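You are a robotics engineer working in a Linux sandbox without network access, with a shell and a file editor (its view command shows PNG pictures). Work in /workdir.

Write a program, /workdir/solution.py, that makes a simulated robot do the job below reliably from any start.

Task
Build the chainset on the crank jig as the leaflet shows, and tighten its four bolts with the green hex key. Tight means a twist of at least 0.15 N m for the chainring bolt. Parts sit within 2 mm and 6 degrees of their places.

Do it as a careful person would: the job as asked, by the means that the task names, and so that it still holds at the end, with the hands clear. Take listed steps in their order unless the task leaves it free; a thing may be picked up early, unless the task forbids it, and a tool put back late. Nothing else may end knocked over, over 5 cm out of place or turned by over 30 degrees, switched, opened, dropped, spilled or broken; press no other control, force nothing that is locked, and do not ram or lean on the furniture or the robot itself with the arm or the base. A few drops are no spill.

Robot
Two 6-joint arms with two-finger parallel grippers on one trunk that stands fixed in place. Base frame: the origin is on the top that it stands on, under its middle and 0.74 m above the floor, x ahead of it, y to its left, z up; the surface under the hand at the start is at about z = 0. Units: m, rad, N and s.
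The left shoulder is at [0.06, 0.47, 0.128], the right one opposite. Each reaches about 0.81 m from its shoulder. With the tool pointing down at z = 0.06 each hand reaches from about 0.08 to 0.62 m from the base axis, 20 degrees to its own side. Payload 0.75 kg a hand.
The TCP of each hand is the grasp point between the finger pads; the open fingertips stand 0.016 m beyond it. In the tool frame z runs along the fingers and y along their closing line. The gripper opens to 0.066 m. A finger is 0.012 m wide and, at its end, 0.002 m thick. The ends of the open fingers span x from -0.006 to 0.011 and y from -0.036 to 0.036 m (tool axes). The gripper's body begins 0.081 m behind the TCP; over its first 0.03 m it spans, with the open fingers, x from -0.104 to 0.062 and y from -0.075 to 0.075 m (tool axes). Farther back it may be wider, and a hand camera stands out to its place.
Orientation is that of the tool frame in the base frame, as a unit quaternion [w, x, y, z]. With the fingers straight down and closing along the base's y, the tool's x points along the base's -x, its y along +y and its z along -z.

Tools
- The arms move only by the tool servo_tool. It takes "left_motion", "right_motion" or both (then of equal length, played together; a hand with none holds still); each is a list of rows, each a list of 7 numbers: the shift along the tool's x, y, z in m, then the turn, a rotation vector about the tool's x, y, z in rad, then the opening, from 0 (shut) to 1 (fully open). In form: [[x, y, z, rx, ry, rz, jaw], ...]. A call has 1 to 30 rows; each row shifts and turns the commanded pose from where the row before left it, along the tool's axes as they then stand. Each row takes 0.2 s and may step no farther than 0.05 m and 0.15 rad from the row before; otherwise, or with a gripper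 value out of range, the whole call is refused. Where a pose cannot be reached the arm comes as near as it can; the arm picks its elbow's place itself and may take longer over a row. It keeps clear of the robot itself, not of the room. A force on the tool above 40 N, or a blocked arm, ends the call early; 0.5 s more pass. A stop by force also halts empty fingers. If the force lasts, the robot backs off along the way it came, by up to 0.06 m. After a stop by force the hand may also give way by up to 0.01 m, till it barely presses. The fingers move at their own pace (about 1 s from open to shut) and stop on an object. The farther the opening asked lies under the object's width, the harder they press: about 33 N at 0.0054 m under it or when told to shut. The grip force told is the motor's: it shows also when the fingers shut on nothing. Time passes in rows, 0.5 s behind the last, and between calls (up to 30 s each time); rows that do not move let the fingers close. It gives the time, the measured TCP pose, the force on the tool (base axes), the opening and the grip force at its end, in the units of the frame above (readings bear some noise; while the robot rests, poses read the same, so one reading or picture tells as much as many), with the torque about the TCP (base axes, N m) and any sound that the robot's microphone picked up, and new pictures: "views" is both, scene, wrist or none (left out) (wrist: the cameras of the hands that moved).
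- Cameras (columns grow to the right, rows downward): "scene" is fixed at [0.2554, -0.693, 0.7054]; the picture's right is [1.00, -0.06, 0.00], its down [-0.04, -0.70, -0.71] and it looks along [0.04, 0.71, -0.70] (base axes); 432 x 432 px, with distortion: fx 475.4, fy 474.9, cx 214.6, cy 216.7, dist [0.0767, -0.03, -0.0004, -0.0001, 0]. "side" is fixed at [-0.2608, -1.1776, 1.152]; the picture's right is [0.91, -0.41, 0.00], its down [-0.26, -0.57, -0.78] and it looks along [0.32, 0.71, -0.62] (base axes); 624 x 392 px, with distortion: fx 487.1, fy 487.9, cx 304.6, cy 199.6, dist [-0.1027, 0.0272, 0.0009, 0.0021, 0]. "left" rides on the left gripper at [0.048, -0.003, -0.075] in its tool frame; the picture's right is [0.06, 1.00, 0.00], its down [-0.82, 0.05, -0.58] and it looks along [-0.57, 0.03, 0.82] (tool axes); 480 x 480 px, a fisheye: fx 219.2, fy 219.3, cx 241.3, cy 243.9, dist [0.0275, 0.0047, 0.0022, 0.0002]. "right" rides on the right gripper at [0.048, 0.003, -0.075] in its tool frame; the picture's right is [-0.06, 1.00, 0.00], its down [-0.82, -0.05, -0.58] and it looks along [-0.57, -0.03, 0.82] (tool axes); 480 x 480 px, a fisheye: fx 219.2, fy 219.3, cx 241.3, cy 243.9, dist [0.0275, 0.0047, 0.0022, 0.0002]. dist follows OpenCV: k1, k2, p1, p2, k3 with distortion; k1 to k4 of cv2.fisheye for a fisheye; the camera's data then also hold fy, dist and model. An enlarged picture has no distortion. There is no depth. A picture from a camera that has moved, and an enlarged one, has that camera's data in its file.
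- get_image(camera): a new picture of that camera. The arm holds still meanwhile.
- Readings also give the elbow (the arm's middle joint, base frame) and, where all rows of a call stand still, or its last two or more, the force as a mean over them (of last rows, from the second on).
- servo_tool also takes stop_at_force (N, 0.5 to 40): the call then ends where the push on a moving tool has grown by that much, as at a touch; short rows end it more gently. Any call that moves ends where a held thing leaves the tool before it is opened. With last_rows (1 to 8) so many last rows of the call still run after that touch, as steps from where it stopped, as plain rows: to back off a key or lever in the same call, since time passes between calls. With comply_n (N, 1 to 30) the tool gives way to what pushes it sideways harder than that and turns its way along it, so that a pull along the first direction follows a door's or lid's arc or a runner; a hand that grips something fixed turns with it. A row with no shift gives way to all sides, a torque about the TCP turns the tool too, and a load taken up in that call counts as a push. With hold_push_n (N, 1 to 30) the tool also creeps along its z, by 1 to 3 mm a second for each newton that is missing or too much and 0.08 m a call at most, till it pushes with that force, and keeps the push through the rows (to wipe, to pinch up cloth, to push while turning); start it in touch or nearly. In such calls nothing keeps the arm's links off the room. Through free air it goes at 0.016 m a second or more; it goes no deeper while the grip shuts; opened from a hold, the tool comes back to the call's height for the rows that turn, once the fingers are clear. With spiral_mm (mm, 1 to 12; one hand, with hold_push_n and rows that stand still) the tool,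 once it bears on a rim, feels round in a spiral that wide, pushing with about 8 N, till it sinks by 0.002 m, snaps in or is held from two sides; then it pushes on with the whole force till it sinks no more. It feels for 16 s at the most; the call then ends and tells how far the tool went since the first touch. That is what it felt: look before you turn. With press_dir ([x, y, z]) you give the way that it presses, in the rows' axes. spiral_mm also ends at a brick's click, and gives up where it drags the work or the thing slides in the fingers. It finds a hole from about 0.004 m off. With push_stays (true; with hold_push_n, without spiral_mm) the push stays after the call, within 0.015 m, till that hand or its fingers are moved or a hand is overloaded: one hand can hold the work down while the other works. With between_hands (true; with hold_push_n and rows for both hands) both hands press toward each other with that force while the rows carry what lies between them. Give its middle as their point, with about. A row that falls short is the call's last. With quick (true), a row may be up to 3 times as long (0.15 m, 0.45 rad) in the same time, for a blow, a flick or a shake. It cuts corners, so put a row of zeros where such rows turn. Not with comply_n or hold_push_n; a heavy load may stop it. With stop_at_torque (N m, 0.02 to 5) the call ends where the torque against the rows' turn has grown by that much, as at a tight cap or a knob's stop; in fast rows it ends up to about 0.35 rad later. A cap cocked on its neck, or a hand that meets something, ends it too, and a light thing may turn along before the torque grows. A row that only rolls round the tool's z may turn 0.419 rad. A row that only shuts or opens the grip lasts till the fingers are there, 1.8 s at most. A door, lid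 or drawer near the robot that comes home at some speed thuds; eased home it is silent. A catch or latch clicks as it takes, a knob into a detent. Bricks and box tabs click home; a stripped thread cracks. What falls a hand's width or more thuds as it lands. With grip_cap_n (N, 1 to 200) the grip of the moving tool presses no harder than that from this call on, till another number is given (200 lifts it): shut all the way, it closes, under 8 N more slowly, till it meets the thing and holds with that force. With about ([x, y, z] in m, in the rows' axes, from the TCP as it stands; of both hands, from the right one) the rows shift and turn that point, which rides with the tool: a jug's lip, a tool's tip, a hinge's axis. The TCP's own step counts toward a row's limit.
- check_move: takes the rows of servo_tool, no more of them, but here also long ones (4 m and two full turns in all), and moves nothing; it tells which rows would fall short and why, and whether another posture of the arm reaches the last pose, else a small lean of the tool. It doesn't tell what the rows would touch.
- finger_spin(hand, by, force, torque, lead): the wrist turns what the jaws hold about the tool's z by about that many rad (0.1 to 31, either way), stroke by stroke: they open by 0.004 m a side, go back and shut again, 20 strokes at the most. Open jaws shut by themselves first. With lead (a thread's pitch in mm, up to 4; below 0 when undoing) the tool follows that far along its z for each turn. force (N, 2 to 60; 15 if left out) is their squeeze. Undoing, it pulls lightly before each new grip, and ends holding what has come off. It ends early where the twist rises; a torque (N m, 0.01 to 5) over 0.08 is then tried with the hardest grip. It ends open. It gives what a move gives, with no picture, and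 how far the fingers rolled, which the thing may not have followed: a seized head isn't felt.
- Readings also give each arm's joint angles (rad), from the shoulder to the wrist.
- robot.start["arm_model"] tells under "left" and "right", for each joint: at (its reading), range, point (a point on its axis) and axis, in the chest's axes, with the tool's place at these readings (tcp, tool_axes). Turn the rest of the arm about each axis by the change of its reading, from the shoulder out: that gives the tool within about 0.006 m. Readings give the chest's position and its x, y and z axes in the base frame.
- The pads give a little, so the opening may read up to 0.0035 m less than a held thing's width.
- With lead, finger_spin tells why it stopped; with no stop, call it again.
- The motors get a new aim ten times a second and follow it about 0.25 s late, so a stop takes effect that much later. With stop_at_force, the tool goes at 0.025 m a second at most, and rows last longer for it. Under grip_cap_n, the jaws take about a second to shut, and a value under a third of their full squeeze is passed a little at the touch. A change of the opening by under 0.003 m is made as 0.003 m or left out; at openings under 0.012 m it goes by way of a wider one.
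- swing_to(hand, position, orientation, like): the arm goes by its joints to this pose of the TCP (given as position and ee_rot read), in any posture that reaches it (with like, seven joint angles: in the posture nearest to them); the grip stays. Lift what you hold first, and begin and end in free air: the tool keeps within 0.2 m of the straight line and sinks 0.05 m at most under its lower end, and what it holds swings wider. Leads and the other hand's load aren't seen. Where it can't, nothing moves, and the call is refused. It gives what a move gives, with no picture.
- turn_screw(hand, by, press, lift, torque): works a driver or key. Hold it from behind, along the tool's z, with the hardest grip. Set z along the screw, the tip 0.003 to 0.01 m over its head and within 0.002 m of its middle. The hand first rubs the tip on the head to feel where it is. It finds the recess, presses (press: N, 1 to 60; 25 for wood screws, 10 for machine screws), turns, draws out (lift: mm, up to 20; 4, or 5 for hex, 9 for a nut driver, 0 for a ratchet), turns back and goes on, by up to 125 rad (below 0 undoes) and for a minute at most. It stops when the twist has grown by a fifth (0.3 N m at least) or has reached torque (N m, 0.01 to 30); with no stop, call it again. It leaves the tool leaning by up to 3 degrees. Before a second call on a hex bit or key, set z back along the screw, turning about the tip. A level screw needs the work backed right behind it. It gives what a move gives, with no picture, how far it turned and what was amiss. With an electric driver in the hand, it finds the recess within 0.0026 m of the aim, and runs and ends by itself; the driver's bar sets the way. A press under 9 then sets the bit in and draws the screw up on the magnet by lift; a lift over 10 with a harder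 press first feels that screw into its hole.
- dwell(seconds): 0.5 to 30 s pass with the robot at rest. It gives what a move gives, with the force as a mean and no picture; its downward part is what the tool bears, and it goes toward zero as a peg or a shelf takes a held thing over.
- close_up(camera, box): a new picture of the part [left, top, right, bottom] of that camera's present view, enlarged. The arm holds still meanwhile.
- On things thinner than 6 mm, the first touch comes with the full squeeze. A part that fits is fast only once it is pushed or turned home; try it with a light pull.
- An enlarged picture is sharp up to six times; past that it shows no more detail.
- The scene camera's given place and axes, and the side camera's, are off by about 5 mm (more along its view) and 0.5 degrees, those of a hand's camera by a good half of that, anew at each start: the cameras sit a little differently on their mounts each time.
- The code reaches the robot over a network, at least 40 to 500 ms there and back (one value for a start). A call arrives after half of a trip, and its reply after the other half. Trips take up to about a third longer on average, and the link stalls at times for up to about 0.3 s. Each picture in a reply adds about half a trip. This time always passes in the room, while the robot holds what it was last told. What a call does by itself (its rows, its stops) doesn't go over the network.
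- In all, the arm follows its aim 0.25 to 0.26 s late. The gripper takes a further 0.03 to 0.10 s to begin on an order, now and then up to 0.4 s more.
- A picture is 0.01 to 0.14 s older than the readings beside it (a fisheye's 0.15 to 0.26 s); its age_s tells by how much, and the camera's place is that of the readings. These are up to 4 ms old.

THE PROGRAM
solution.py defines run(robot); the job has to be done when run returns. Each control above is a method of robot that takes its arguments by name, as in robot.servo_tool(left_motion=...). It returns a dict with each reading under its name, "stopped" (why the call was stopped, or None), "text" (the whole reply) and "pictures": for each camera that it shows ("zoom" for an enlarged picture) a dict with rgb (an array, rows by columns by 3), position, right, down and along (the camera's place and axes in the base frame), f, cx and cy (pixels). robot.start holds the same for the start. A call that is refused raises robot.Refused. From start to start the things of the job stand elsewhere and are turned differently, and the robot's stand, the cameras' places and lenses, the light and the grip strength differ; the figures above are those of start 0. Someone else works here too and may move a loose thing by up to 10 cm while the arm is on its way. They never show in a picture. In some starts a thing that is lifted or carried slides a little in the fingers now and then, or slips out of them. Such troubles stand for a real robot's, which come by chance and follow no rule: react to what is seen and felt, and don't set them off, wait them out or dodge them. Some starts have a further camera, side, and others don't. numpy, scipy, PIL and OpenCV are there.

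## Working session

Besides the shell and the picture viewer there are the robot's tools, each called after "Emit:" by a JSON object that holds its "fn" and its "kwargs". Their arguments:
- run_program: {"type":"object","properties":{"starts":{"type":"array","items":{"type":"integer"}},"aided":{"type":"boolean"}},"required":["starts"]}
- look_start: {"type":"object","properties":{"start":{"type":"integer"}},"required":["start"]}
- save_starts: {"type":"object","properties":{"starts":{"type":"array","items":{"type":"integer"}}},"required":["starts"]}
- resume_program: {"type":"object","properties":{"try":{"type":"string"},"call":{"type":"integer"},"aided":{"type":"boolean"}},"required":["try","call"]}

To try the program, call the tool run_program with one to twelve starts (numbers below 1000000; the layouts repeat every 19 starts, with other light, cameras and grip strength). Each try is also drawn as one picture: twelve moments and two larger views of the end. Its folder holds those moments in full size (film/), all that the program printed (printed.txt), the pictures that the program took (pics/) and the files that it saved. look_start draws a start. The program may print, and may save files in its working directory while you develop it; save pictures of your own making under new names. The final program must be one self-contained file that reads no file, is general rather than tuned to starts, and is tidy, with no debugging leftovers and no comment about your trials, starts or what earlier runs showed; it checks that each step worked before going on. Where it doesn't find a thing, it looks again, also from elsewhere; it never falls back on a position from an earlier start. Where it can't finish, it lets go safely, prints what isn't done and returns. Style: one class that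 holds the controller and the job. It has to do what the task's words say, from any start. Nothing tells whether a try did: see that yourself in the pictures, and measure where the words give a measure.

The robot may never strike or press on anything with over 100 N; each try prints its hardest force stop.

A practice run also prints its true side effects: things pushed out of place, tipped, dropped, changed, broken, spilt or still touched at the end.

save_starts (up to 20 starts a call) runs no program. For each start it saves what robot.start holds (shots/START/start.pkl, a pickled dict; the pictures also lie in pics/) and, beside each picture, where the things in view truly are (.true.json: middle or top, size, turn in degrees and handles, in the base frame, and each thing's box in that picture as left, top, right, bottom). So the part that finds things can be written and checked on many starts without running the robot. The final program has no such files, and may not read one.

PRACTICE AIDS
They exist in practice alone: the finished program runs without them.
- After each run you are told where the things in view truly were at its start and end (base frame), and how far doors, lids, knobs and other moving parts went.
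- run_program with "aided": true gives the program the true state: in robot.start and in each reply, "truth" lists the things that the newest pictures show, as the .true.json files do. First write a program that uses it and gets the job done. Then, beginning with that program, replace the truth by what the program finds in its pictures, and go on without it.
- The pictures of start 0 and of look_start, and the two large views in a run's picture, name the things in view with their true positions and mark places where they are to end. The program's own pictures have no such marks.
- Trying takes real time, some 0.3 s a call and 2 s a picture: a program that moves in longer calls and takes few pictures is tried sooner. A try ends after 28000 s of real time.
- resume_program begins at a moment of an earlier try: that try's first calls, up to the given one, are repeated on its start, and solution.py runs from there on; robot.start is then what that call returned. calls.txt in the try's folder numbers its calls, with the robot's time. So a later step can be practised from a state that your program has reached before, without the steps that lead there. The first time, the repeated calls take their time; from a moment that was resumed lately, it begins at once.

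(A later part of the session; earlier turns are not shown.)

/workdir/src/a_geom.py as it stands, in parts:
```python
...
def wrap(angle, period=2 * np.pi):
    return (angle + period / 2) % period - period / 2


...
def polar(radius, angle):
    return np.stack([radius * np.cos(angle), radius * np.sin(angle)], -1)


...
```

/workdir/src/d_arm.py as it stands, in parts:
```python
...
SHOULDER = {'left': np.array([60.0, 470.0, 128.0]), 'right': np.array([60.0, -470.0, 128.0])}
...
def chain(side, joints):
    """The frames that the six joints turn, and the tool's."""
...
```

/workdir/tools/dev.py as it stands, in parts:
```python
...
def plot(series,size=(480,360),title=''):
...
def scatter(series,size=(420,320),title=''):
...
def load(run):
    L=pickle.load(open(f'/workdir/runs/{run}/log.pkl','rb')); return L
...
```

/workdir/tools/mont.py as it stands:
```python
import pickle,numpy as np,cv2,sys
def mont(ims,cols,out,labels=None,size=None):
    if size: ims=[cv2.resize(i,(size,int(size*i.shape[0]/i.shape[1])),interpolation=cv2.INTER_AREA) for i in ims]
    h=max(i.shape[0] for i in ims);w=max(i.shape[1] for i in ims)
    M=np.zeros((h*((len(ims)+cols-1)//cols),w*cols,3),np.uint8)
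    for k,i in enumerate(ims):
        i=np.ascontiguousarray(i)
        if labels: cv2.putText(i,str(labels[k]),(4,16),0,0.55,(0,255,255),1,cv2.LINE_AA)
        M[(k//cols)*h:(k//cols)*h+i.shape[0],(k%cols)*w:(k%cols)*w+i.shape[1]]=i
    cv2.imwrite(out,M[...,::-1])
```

View /workdir/pics/ov.png

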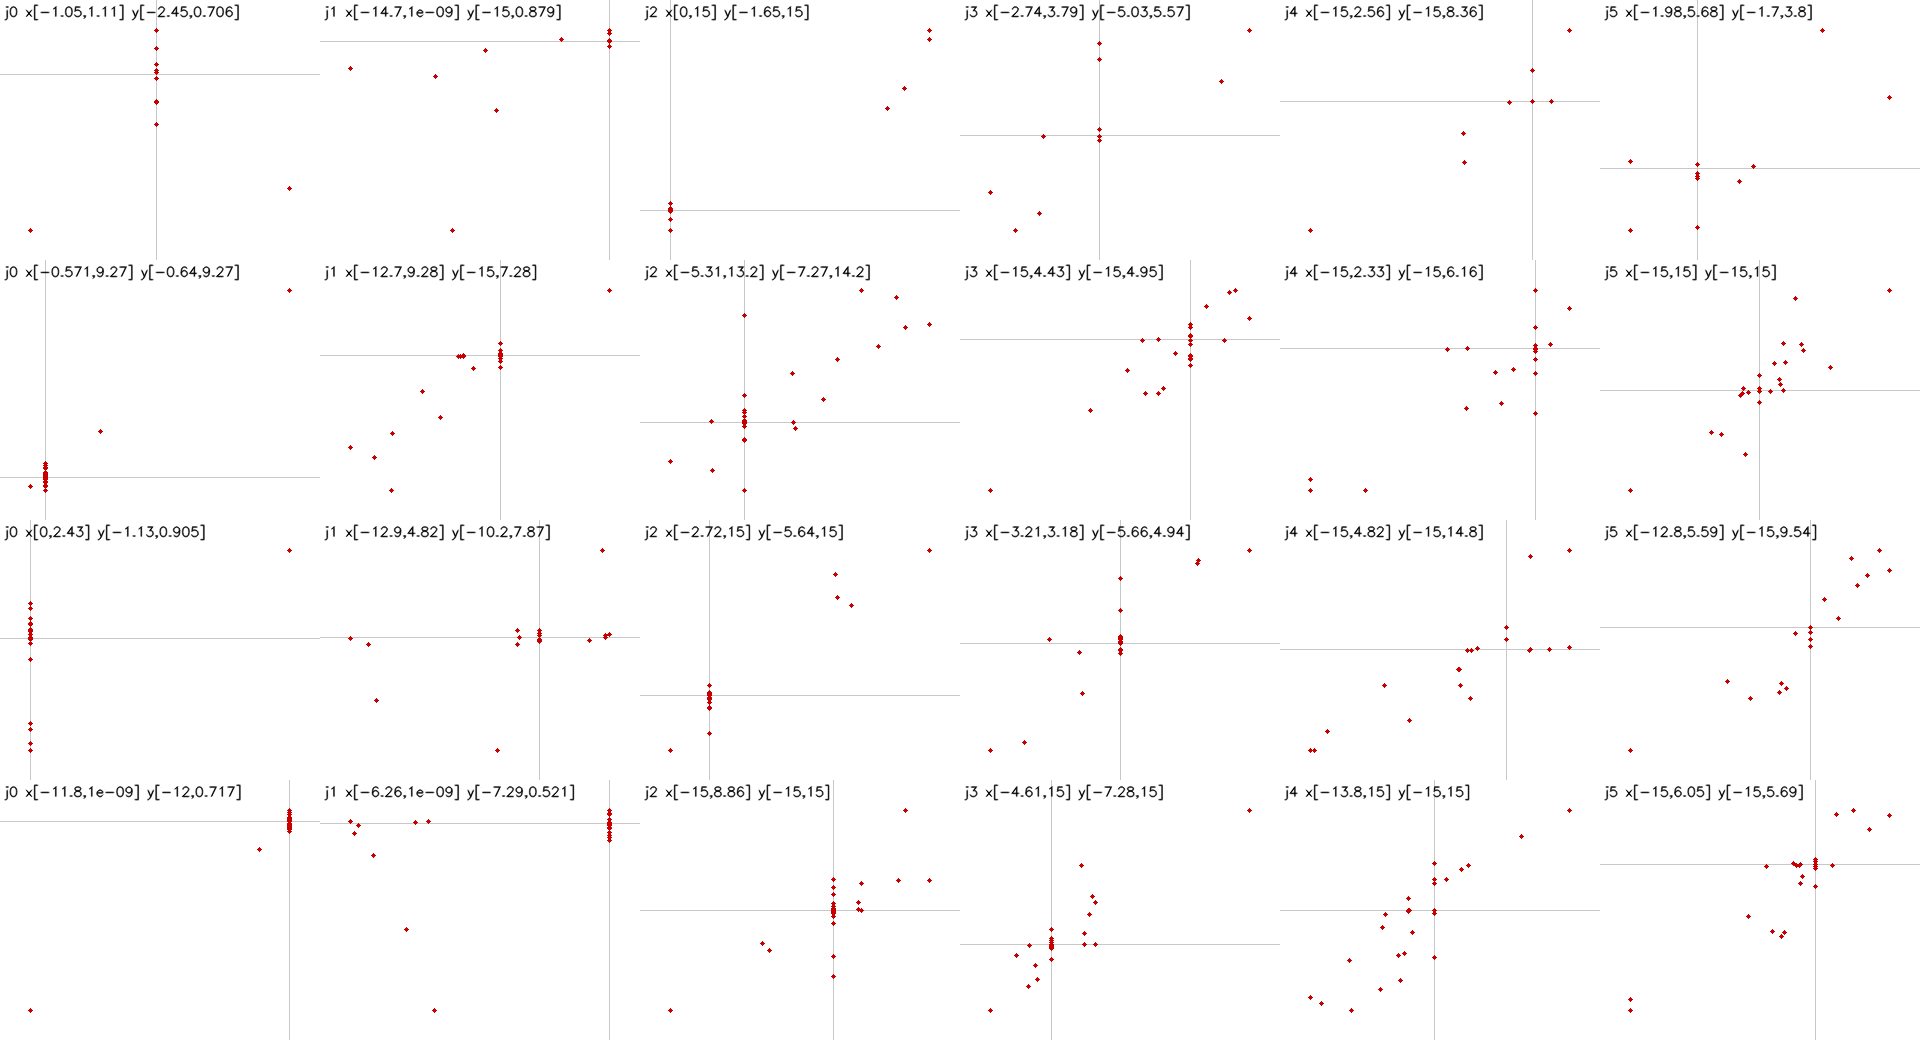

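```bash
cd /workdir && python3 - <<'E'
exec(open('/workdir/tools/dev.py').read())
np.set_printoptions(precision=1,formatter={'float':lambda x:'%6.1f'%x})
L=load('010_start5'); n=0; ref=None
for l in L:
    if 'r' in l: n=l['n']; r=l['r']
    if l['kind']=='steer' and 189<n<236:
        if ref is None: ref=l['q']; print(ref)
        print(n,l['by'][:6].ljust(6),'aim',(l['aim']-ref)*1e3,'q',(l['q']-ref)*1e3,'want',(l['goal']-l['q0'])*1e3)
E
```

```text
[   1.4    0.8    0.9   -0.5    1.2   -2.0]
190 travel aim [   2.3  -13.4   13.9   -5.0   -8.1    5.7] q [   0.0    0.0    0.0    0.0    0.0    0.0] want [ 382.1  236.8 -575.0 -619.7 -453.9 -2294.5]
192 slide  aim [  -0.2  -59.0   63.2  -15.0  -55.2   22.9] q [   0.1   -1.0   50.1   -9.9  -46.5   18.0] want [  -0.5  -10.5   54.1  -11.3  -48.7   19.7]
194 settle aim [ -13.8  -33.8   20.8   36.1  -27.4  -36.0] q [ -11.9   -1.1   29.3   34.4  -30.4  -35.0] want [ -11.8    0.0  -27.3   43.4   19.3  -50.8]
195 settle aim [ -11.6  -33.9   19.1   28.9  -26.6  -28.8] q [ -11.7   -0.7   23.2   30.4  -24.3  -29.8] want [   0.0    0.0   -5.9   -1.1    2.9    1.7]
196 settle aim [ -11.4  -33.5   25.3   36.1  -34.4  -35.9] q [ -12.1   -0.8   21.2   39.2  -24.5  -36.8] want [   0.0    0.0    0.0    2.3   -2.9   -2.5]
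197 settle aim [ -11.8  -33.6   23.3   28.9  -29.2  -40.0] q [ -11.6   -0.6   14.2   31.9  -17.5  -38.0] want [   0.0    0.0    0.0   -4.6    0.0   -1.1]
198 settle aim [ -11.3  -33.4   31.4   30.6  -35.1  -27.0] q [ -11.9   -0.4   18.7   30.3  -25.1  -32.9] want [   0.0    0.0    8.9    0.0   -9.5    6.0]
199 settle aim [ -11.5  -33.3   31.1   35.7  -30.4  -35.8] q [ -11.9   -0.4   18.7   30.3  -25.1  -32.9] want [   0.0    0.0    2.5    3.3    0.0   -1.2]
200 settle aim [ -11.5  -33.3   32.0   36.8  -30.4  -36.2] q [ -11.9   -0.4   18.7   30.3  -25.1  -32.9] want [   0.0    0.0    2.5    3.3    0.0   -1.2]
201 settle aim [ -11.5  -33.3   32.9   38.0  -30.4  -36.6] q [ -12.0   -0.8   22.6   35.0  -18.1  -34.8] want [   0.0    0.0    2.5    3.3    0.0   -1.2]
202 sink   aim [ -11.7   -1.3   27.5   35.5  -23.4  -33.6] q [ -12.4    4.3   24.5   33.8  -17.4  -35.5] want [   0.0   13.3    0.0    0.0    0.0    0.0]
203 sink   aim [ -12.0   -2.3   29.4   34.3  -22.7  -34.3] q [ -12.4    8.2   16.2   35.3   -9.0  -40.0] want [   0.0    7.2    0.0    0.0    0.0    0.0]
205 slide  aim [  -4.3  -60.8   43.2   11.2  -38.8  -14.0] q [  -7.0    0.9   23.3   18.5  -23.6  -21.1] want [   5.4  -17.2   15.8  -21.2  -20.9   21.3]
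207 slide  aim [  -7.1  -76.7   86.3    5.8  -81.4  -40.1] q [  -7.3  -15.8   69.4   10.9  -72.7  -40.0] want [  -0.4  -22.3   48.7   -8.2  -46.7  -17.6]
209 settle aim [  -7.0  -54.1   65.5    9.6  -66.2  -46.5] q [  -7.2  -15.8   64.4   10.6  -61.7  -45.4] want [   0.0    0.0   -6.5    0.0    9.7   -5.4]
210 settle aim [  -6.9  -54.0   72.8    9.3  -75.2  -38.0] q [  -7.4  -15.8   64.4   10.6  -61.7  -45.4] want [   0.0    0.0    0.0    0.0   -2.8    1.4]
211 settle aim [  -7.0  -54.0   72.7    9.3  -76.2  -42.4] q [  -7.4  -15.8   64.4   10.6  -61.7  -45.4] want [   0.0    0.0    0.0    0.0   -2.9    0.0]
212 settle aim [  -7.0  -54.0   72.7    9.3  -77.2  -42.4] q [  -7.4  -15.8   64.4   10.6  -61.7  -45.4] want [   0.0    0.0    0.0    0.0   -2.9    0.0]
213 settle aim [  -7.0  -54.0   72.7    9.3  -78.2  -42.4] q [  -7.4  -15.8   64.4   10.6  -61.7  -45.4] want [   0.0    0.0    0.0    0.0   -2.9    0.0]
214 settle aim [  -7.0  -54.0   72.7    9.3  -79.2  -42.4] q [  -7.4  -15.8   64.4   10.6  -61.7  -45.4] want [   0.0    0.0    0.0    0.0   -2.9    0.0]
215 settle aim [  -7.0  -54.0   72.7    9.3  -80.2  -42.4] q [  -7.3  -15.3   54.4   11.2  -60.1  -45.0] want [   0.0    0.0    0.0    0.0   -2.9    0.0]
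216 settle aim [  -7.0  -53.5   75.0   10.0  -73.8  -49.0] q [  -7.5  -15.9   58.9   12.9  -67.2  -51.9] want [   0.0    0.0    5.9    0.0    0.0   -3.5]
217 sink   aim [  -7.1  -18.6   67.7   11.7  -81.0  -47.7] q [  -7.4   -7.6   59.0   14.0  -73.8  -47.2] want [   0.0   16.6    0.0    0.0    0.0    0.0]
218 sink   aim [  -7.1  -18.3   67.9   12.7  -87.6  -43.1] q [  -6.8   -6.9   59.1    9.5  -74.1  -44.6] want [   0.0    8.5    0.0    0.0    0.0    0.0]
220 slide  aim [ -14.3  -78.7   57.3   29.4  -63.7  -72.5] q [ -11.8  -24.7   59.0   25.3  -70.1  -67.8] want [  -5.4  -14.6   -4.4   17.8   20.7  -28.5]
222 slide  aim [ -11.6  -91.4  112.0   14.4 -108.8  -76.0] q [ -12.1  -31.2   92.1   20.2  -93.4  -80.2] want [   0.0  -10.5   39.3   -6.9  -27.3   -7.0]
224 sink   aim [ -11.9  -36.9  101.7   19.0 -102.8  -76.0] q [ -12.4  -25.6   94.8   20.2  -97.9  -80.1] want [   0.0   13.9    0.0    0.0    0.0    0.0]
225 sink   aim [ -12.2  -38.1  104.3   19.0 -107.2  -75.9] q [ -12.4  -25.5   94.8   20.2  -98.0  -80.1] want [   0.0    7.0    0.0    0.0    0.0    0.0]
227 slide  aim [ -16.9 -105.9  124.6   26.9 -120.6  -96.7] q [ -14.8  -43.7  105.8   23.1 -108.5  -98.0] want [  -2.3  -22.9   14.0    4.5   -9.8  -17.3]
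229 slide  aim [ -19.5 -113.4  150.4   31.3 -147.3 -126.7] q [ -19.3  -53.4  131.2   34.6 -134.6 -127.3] want [  -2.5  -10.8   27.8    5.5  -26.2  -29.6]
231 sink   aim [ -18.4  -60.2  142.5   31.8 -143.7 -123.0] q [ -19.8  -50.3  136.7   30.2 -139.8 -122.2] want [   0.0   14.2    0.0    0.0    0.0    0.0]
232 sink   aim [ -18.9  -62.5  148.1   27.4 -148.8 -117.9] q [ -19.5  -50.6  140.3   25.1 -143.1 -119.1] want [   0.0    8.7    0.0    0.0    0.0    0.0]
234 slide  aim [ -15.6 -118.4  133.4   35.0 -133.5 -150.8] q [ -18.2  -58.3  132.2   35.6 -131.2 -151.1] want [   0.6   -8.8  -12.0    9.2   15.2  -32.5]
```

```bash
cd /workdir && ls runs/008_start0 runs/006_start2; tail -40 runs/008_start0/solution.py 2>/dev/null | cut -c1-220
```

```text
runs/006_start2:
calls.txt
film.png
log.pkl
printed.txt
solution.py

runs/008_start0:
calls.txt
film
film.png
log.pkl
pics
printed.txt
solution.py
trace.txt
                e['pic'] = {**p, 'rgb': cv2.imencode('.jpg', np.asarray(p['rgb'])[..., ::-1], [1, 96, cv2.IMWRITE_JPEG_SAMPLING_FACTOR, cv2.IMWRITE_JPEG_SAMPLING_FACTOR_444])[1]}
            if 'left_position' in r: s.last = r
            if r.get('stopped'): say('HALT', name, r['stopped'], e['by'])
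            LOG.append(e); return r
        return call
_view_of, _match = view_of, match
def view_of(p):
    v = _view_of(p); v.n = p.get('n', 0); return v
def match(view, pieces, screens, pivot, prior, *a, **k):
    m = _match(view, pieces, screens, pivot, prior, *a, **k)
    slim = lambda ps: [(p.name, p.pose, getattr(p.shape, 'opening', None)) for p in ps]
    LOG.append(dict(kind='match', n=view.n, by=callers(), pieces=slim(pieces), screens=slim(screens), pivot=pivot, prior=prior, m=vars(m)))
    say('  match', view.n, callers(2), pieces[0].name if len(pieces) == 1 else len(pieces), 'score', float(m.score), 'n', m.count, 'strain', float(m.strain), m.step * np.repeat([1, 1 / DEG], 3))
    return m
def dump():
    pickle.dump(LOG, open('log.pkl', 'wb')); open('trace.txt', 'w').write('\n'.join(LINES) + '\n')
def run(robot):
    t0=time.time()
    try: body(Spy(robot))
    except Exception: traceback.print_exc()
    dump(); print('real',time.time()-t0)
def body(robot):
    c=ChainsetBuilder(robot); rng=np.random.default_rng(1)
    L,R=c.arms['left'],c.arms['right']; which=abs(robot.start['left_position'][0]-.3208)<.001
    c.swing(R,hand_pose([260,-300,250],0)); c.swing(L,hand_pose([280,70,130],-1.0))
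    a=L; cq=backward('left',a.command)
    def do(tag,aims,rest=1):
        c.play(a,aims,rest); LOG[-1]['id']=(tag,np.array(aims),a.joints)
    J=jacobian('left',cq); tang=unit(J[:3,0]); rad=np.cross(tang,EZ)
    if which:
        for tag,d,n in (('tang',np.linalg.solve(J,np.r_[tang*.25,0,0,0]),30),('j5',np.eye(6)[5]*1.5e-3,20),('j4',np.eye(6)[4]*1e-3,26),('j2',np.eye(6)[2]*1e-3,30),('j3',np.eye(6)[3]*1e-3,22),('j1',np.eye(6)[1]*2e-3,30)):
            for s in (1,-1):
                for k in range(n): cq=cq+s*d; do(tag,[cq],0)
    else:
        q0=cq.copy(); big=PLAY+.006
        for k in range(12):
            s=rng.choice([-1,1],6); s0=rng.choice([-1,1],6)
            for tag,fr in (('one',[1]),('one',[1]),('geo',1-.5**np.arange(1,9)),('lin',np.arange(1,9)/8)):
                do('back',[q0-s*big]); do(tag,[q0-s*big+2*s*big*f for f in fr]); LOG[-1]['s']=s
                if tag=='geo': do('wait',[q0+s*big],5)
```

```bash
cd /workdir && python3 - <<'E'
exec(open('/workdir/tools/dev.py').read())
L=[l for l in load('008_start0') if 'id' in l]; ims=[]
for tag in ('tang','j5','j4','j2','j3','j1'):
    T=[l for l in L if l['id'][0]==tag]; q=np.array([l['id'][2] for l in T]); a=np.array([l['id'][1][-1] for l in T]); n=np.arange(len(T))
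    j=int(tag[1]) if tag!='tang' else 0
    ims.append(plot([(n,(q[:,k]-q[0,k])*1e3) for k in range(6)]+[(n,(a[:,j]-a[0,j])*1e3)],(640,480),tag))
cv2.imwrite('pics/ov.png',np.vstack([np.hstack(ims[:3]),np.hstack(ims[3:])]))
E
```

```text
(no output)
```

View /workdir/pics/ov.png

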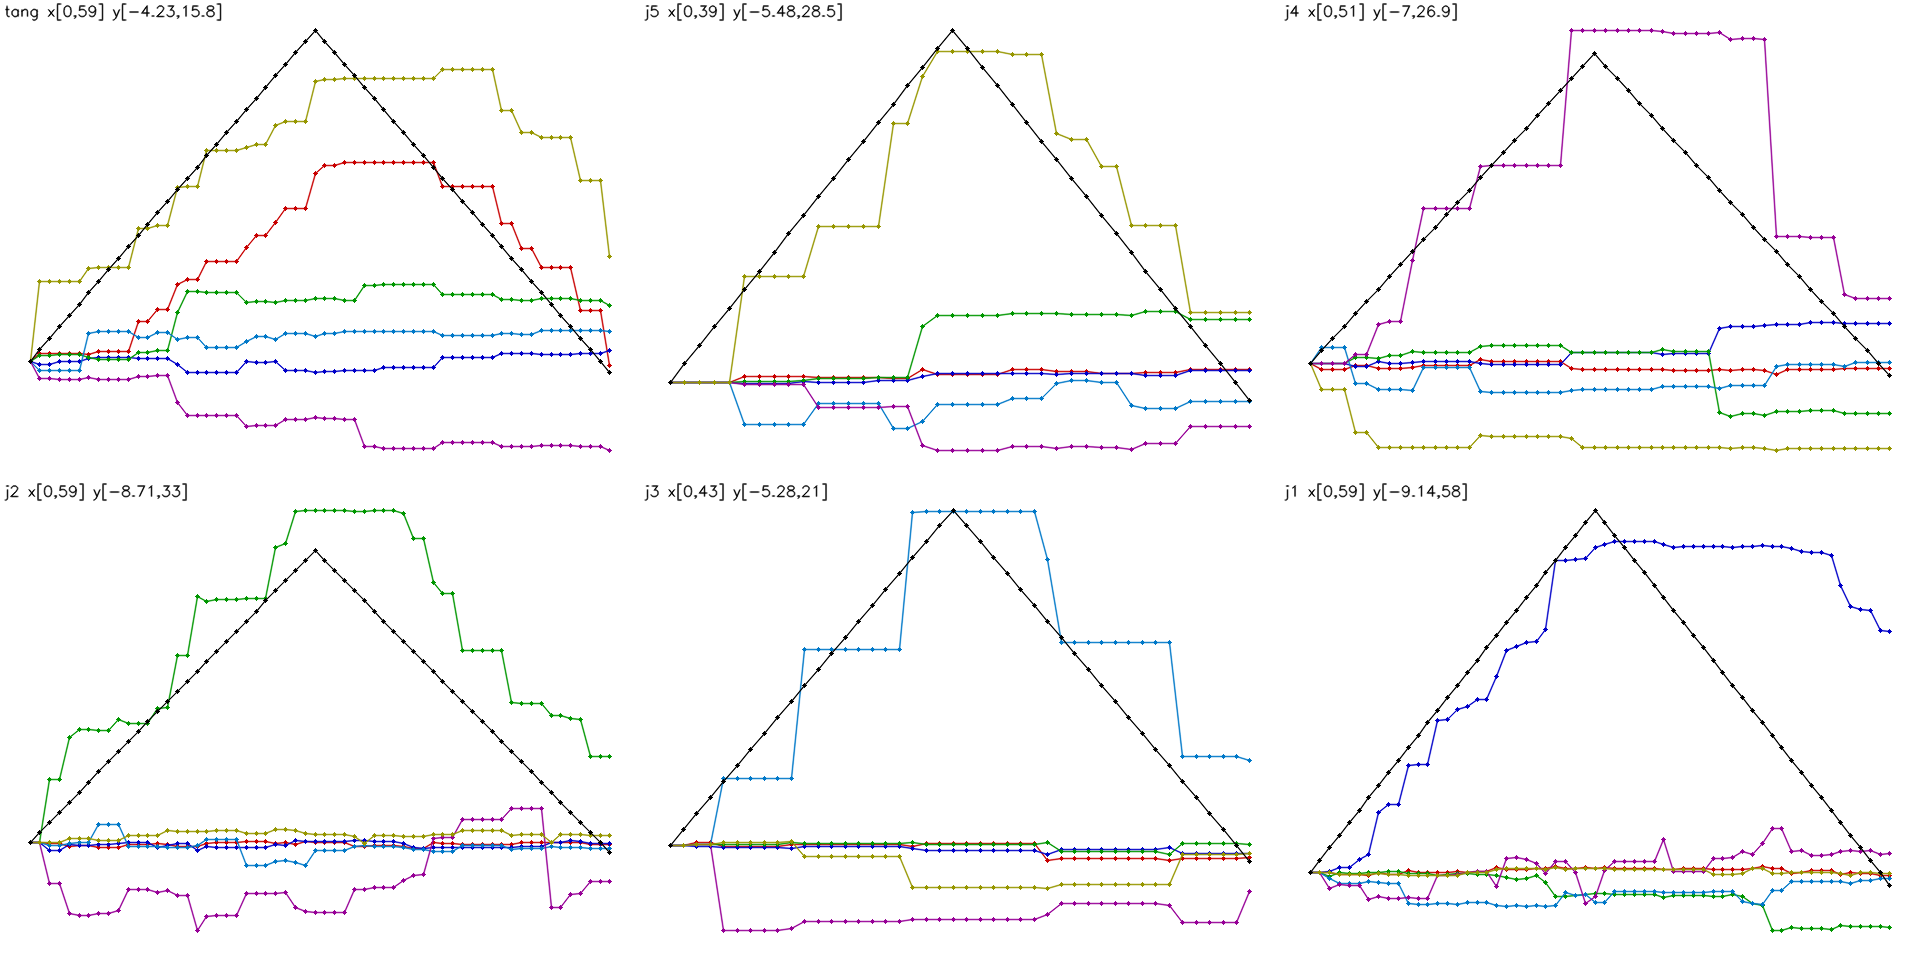

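```bash
cd /workdir && cat > tools/t13.py <<'E'
exec(open('/workdir/tools/dev.py').read())
R=[]
for i,run in enumerate(sys.argv[1:]):
    for l in load(run):
        if l['kind']=='steer' and l['by'] in('settle','slide') and l['free'] and l['aim'] is not None:
            F=chain(l['side'],l['q']); rad=[(f[:3,3]-SHOULDER[l['side']])@np.r_[polar(1,l['q'][0]),0] for f in F]
            R.append(np.r_[i*2+(l['side']=='right'),rad[2],rad[4],rad[6],wrap(l['aim']-l['q'])*1e3,(l['q']-l['q0'])*1e3,(l['goal']-l['q0'])*1e3,l['held']=='crank'])
R=np.array(R); ims=[]
G={1:(R[:,1]*.5+R[:,2]*.35+R[:,3]*.15),2:R[:,2]*.7+R[:,3]*.3-R[:,1],4:R[:,3]-R[:,2]}
for j in (1,2,4):
    e,d,w=R[:,4+j],R[:,10+j],R[:,16+j]; ser=[]
    for s in (1,-1):
        k=(s*d>3)&(s*w>3); A=np.c_[np.ones(k.sum()),R[k,1:4]/100]; x=np.linalg.lstsq(A,e[k],rcond=None)[0]; r=e[k]-A@x
        print(j,s,k.sum(),x,'sd %.1f'%r.std(),'raw %.1f %.1f'%(e[k].mean(),e[k].std()),np.polyfit(G[j][k]/100,e[k],1),[round(r[R[k,0]==a].mean(),1) for a in np.unique(R[k,0])].__repr__().replace('np.float64',''))
        ser.append((G[j][k],e[k]))
    ims.append(scatter(ser,(600,450),f'j{j}'))
cv2.imwrite('pics/ov.png',np.hstack(ims))
E
python3 tools/t13.py 009_start0 009_start1 009_start2 009_start3 010_start3 010_start0 010_start5
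```

```text
1 1 143 [ 6.75  2.29 -2.3  -0.79] sd 4.3 raw -2.4 4.5 [-1.54  2.04] [(-1.8), (6.0), (-0.9), (-0.9), (1.4), (1.0), (-1.3), (-1.8), (-1.6), (-0.7), (1.1), (0.7), (-1.4), (-0.1)]
1 -1 219 [-29.3  -10.6    7.84  -7.05] sd 4.6 raw -44.6 8.5 [ -9.18 -14.37] [(-1.8), (7.7), (-1.2), (-0.4), (2.8), (-0.2), (-2.8), (0.3), (-0.9), (-0.0), (-2.3), (1.8), (-5.7), (-2.4)]
2 1 220 [ 91.39  53.81 -50.21   9.32] sd 5.4 raw 1.7 6.2 [ 2.15 -4.03] [(-3.6), (-6.0), (-0.3), (-0.1), (-1.6), (2.4), (2.7), (1.1), (1.6), (0.1), (0.3), (-0.5), (-2.3), (3.5)]
2 -1 176 [ 4.09  9.86 -6.48 -1.44] sd 7.5 raw -14.1 7.6 [-4.21 -2.44] [(-5.3), (-11.7), (2.3), (2.4), (-5.1), (1.2), (3.8), (-0.2), (-3.6), (2.6), (1.2), (1.8), (3.3), (9.3)]
4 1 179 [-0.66 -3.73  3.08 -0.49] sd 5.2 raw 4.5 5.2 [-0.15  4.46] [(5.9), (5.9), (-3.1), (-0.2), (-0.1), (-1.3), (-3.4), (-1.3), (4.3), (-3.1), (0.6), (-1.4), (-2.4), (-3.9)]
4 -1 292 [-55.64 -32.3   29.36  -5.2 ] sd 4.7 raw -3.6 5.1 [-1.25 -3.81] [(5.7), (1.8), (-2.5), (0.0), (0.5), (-1.8), (-3.0), (2.1), (-2.2), (-1.6), (-1.3), (-1.4), (1.4), (0.8)]
```

View /workdir/pics/ov.png

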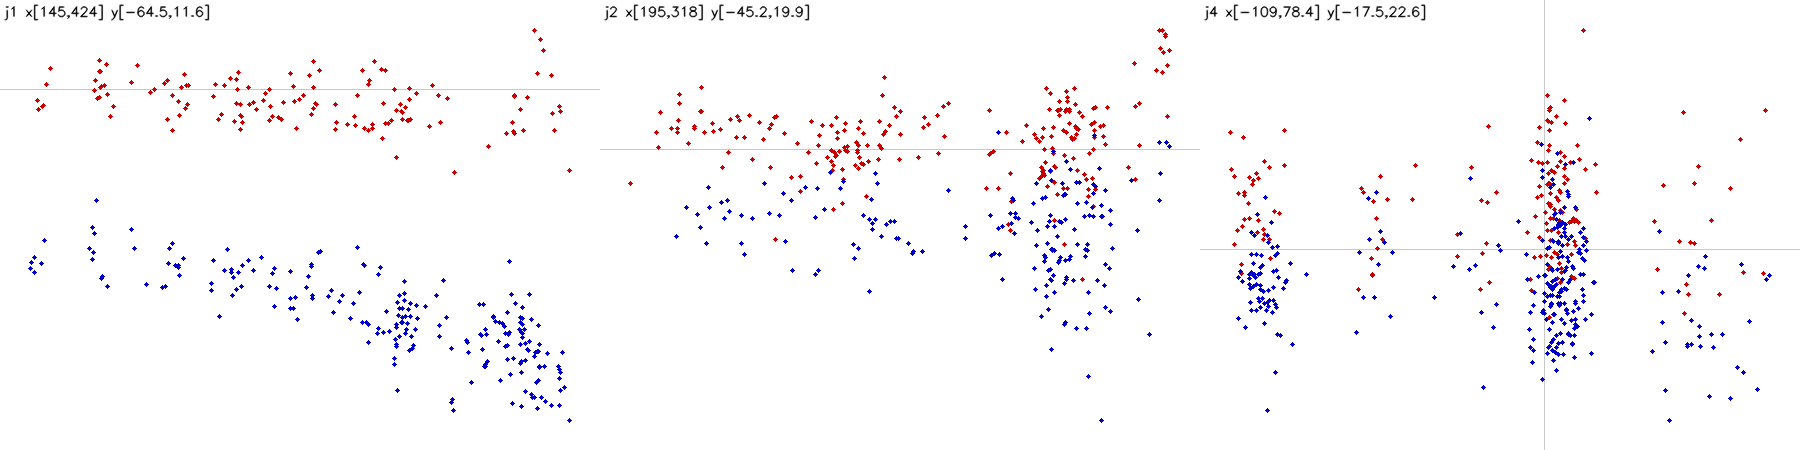

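```bash
cd /workdir && ls && wc -l src/*.py tools/*.py && cat build.sh exp.py
```

```text
build.sh
exp.py
pics
runs
shots
solution.py
src
start0
tools
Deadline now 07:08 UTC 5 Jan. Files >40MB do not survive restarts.
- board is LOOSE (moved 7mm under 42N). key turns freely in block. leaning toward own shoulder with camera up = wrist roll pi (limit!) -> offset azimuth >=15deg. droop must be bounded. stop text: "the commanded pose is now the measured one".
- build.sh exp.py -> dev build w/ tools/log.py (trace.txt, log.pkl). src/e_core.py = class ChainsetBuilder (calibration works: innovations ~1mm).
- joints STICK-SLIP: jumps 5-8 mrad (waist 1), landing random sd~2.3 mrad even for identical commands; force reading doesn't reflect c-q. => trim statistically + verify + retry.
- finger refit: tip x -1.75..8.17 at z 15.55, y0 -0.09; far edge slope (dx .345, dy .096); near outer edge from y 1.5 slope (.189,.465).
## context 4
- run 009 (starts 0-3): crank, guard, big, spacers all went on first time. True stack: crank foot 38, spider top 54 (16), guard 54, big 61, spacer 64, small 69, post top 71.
   196 src/a_geom.py
   116 src/b_parts.py
   219 src/c_vision.py
   180 src/d_arm.py
   113 src/e_core.py
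    76 src/f_look.py
   128 src/g_move.py
   117 src/h_handle.py
    35 src/i_job.py
    44 tools/ba.py
    69 tools/ba1.py
    44 tools/base.py
   164 tools/c_vision_old.py
    58 tools/dev.py
    76 tools/log.py
    75 tools/models0.py
    56 tools/models1.py
    10 tools/mont.py
    23 tools/ov.py
     9 tools/ov1.py
     8 tools/show.py
    12 tools/t1.py
    17 tools/t10.py
    27 tools/t11.py
    17 tools/t12.py
    17 tools/t13.py
    26 tools/t2.py
    11 tools/t3.py
    23 tools/t4.py
    15 tools/t5.py
    19 tools/t6.py
    10 tools/t7.py
    13 tools/t8.py
    34 tools/t9.py
    20 tools/truth.py
     9 tools/views0.py
  2086 total
#!/bin/sh
# usage: build.sh exp.py  (dev build) | build.sh (final build)
cd /workdir
if [ -n "$1" ]; then cat src/[a-y]_*.py tools/log.py "$1" > solution.py; else cat src/*.py > solution.py; fi
python3 -c "import ast;ast.parse(open('/workdir/solution.py').read())"
def body(robot):
    c=ChainsetBuilder(robot); c.tb=true_bolts(robot); say(c.tb)
    c.get_ready()
    for name,post in (('crank',None),('guard',None),('big',None),('spacer0',1),('spacer1',2),('spacer2',0),('spacer3',3),('small',None)):
        c.play(c.arms['left'],[],1); checkpoint(c,name)
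        p=c.plan(name,c.seats(name,post)); c.take(p)
        c.fit_on(p,13 if name=='crank' else POST_TOP-STACK[kind_of(name)])
        c.places[name]=p.seat; p.arm.jaw=50; c.play(p.arm,[],3)
        ok=c.check_place(p.arm,name,(.7,.7,2,.02,.02,.01)); say('PLACED',name,ok,six_of(inv(p.seat)@c.places[name])*D6)
        c.places[name]=p.seat
    for k,b in enumerate(c.tb):
        arm=c.arms['right' if b[0]>-20 else 'left']; arm.jaw=66
        c.hover(arm,b,250); c.take_bearings(arm,c.photo(arm,b,170)); v=c.photo(arm,b,20)
        c.places[f'bolt{k}'],sc=max([c.measure(arm,v,f'bolt{k}',at(b[0],b[1],12*(b[2]>12),y*DEG)@LYING,(2,2,.3,.03,.03,.15)) for y in range(0,360,30)],key=lambda t:t[1]); say('BOLT',k,sc)
    c.play(c.arms['left'],[],1); checkpoint(c,'bolts')
```

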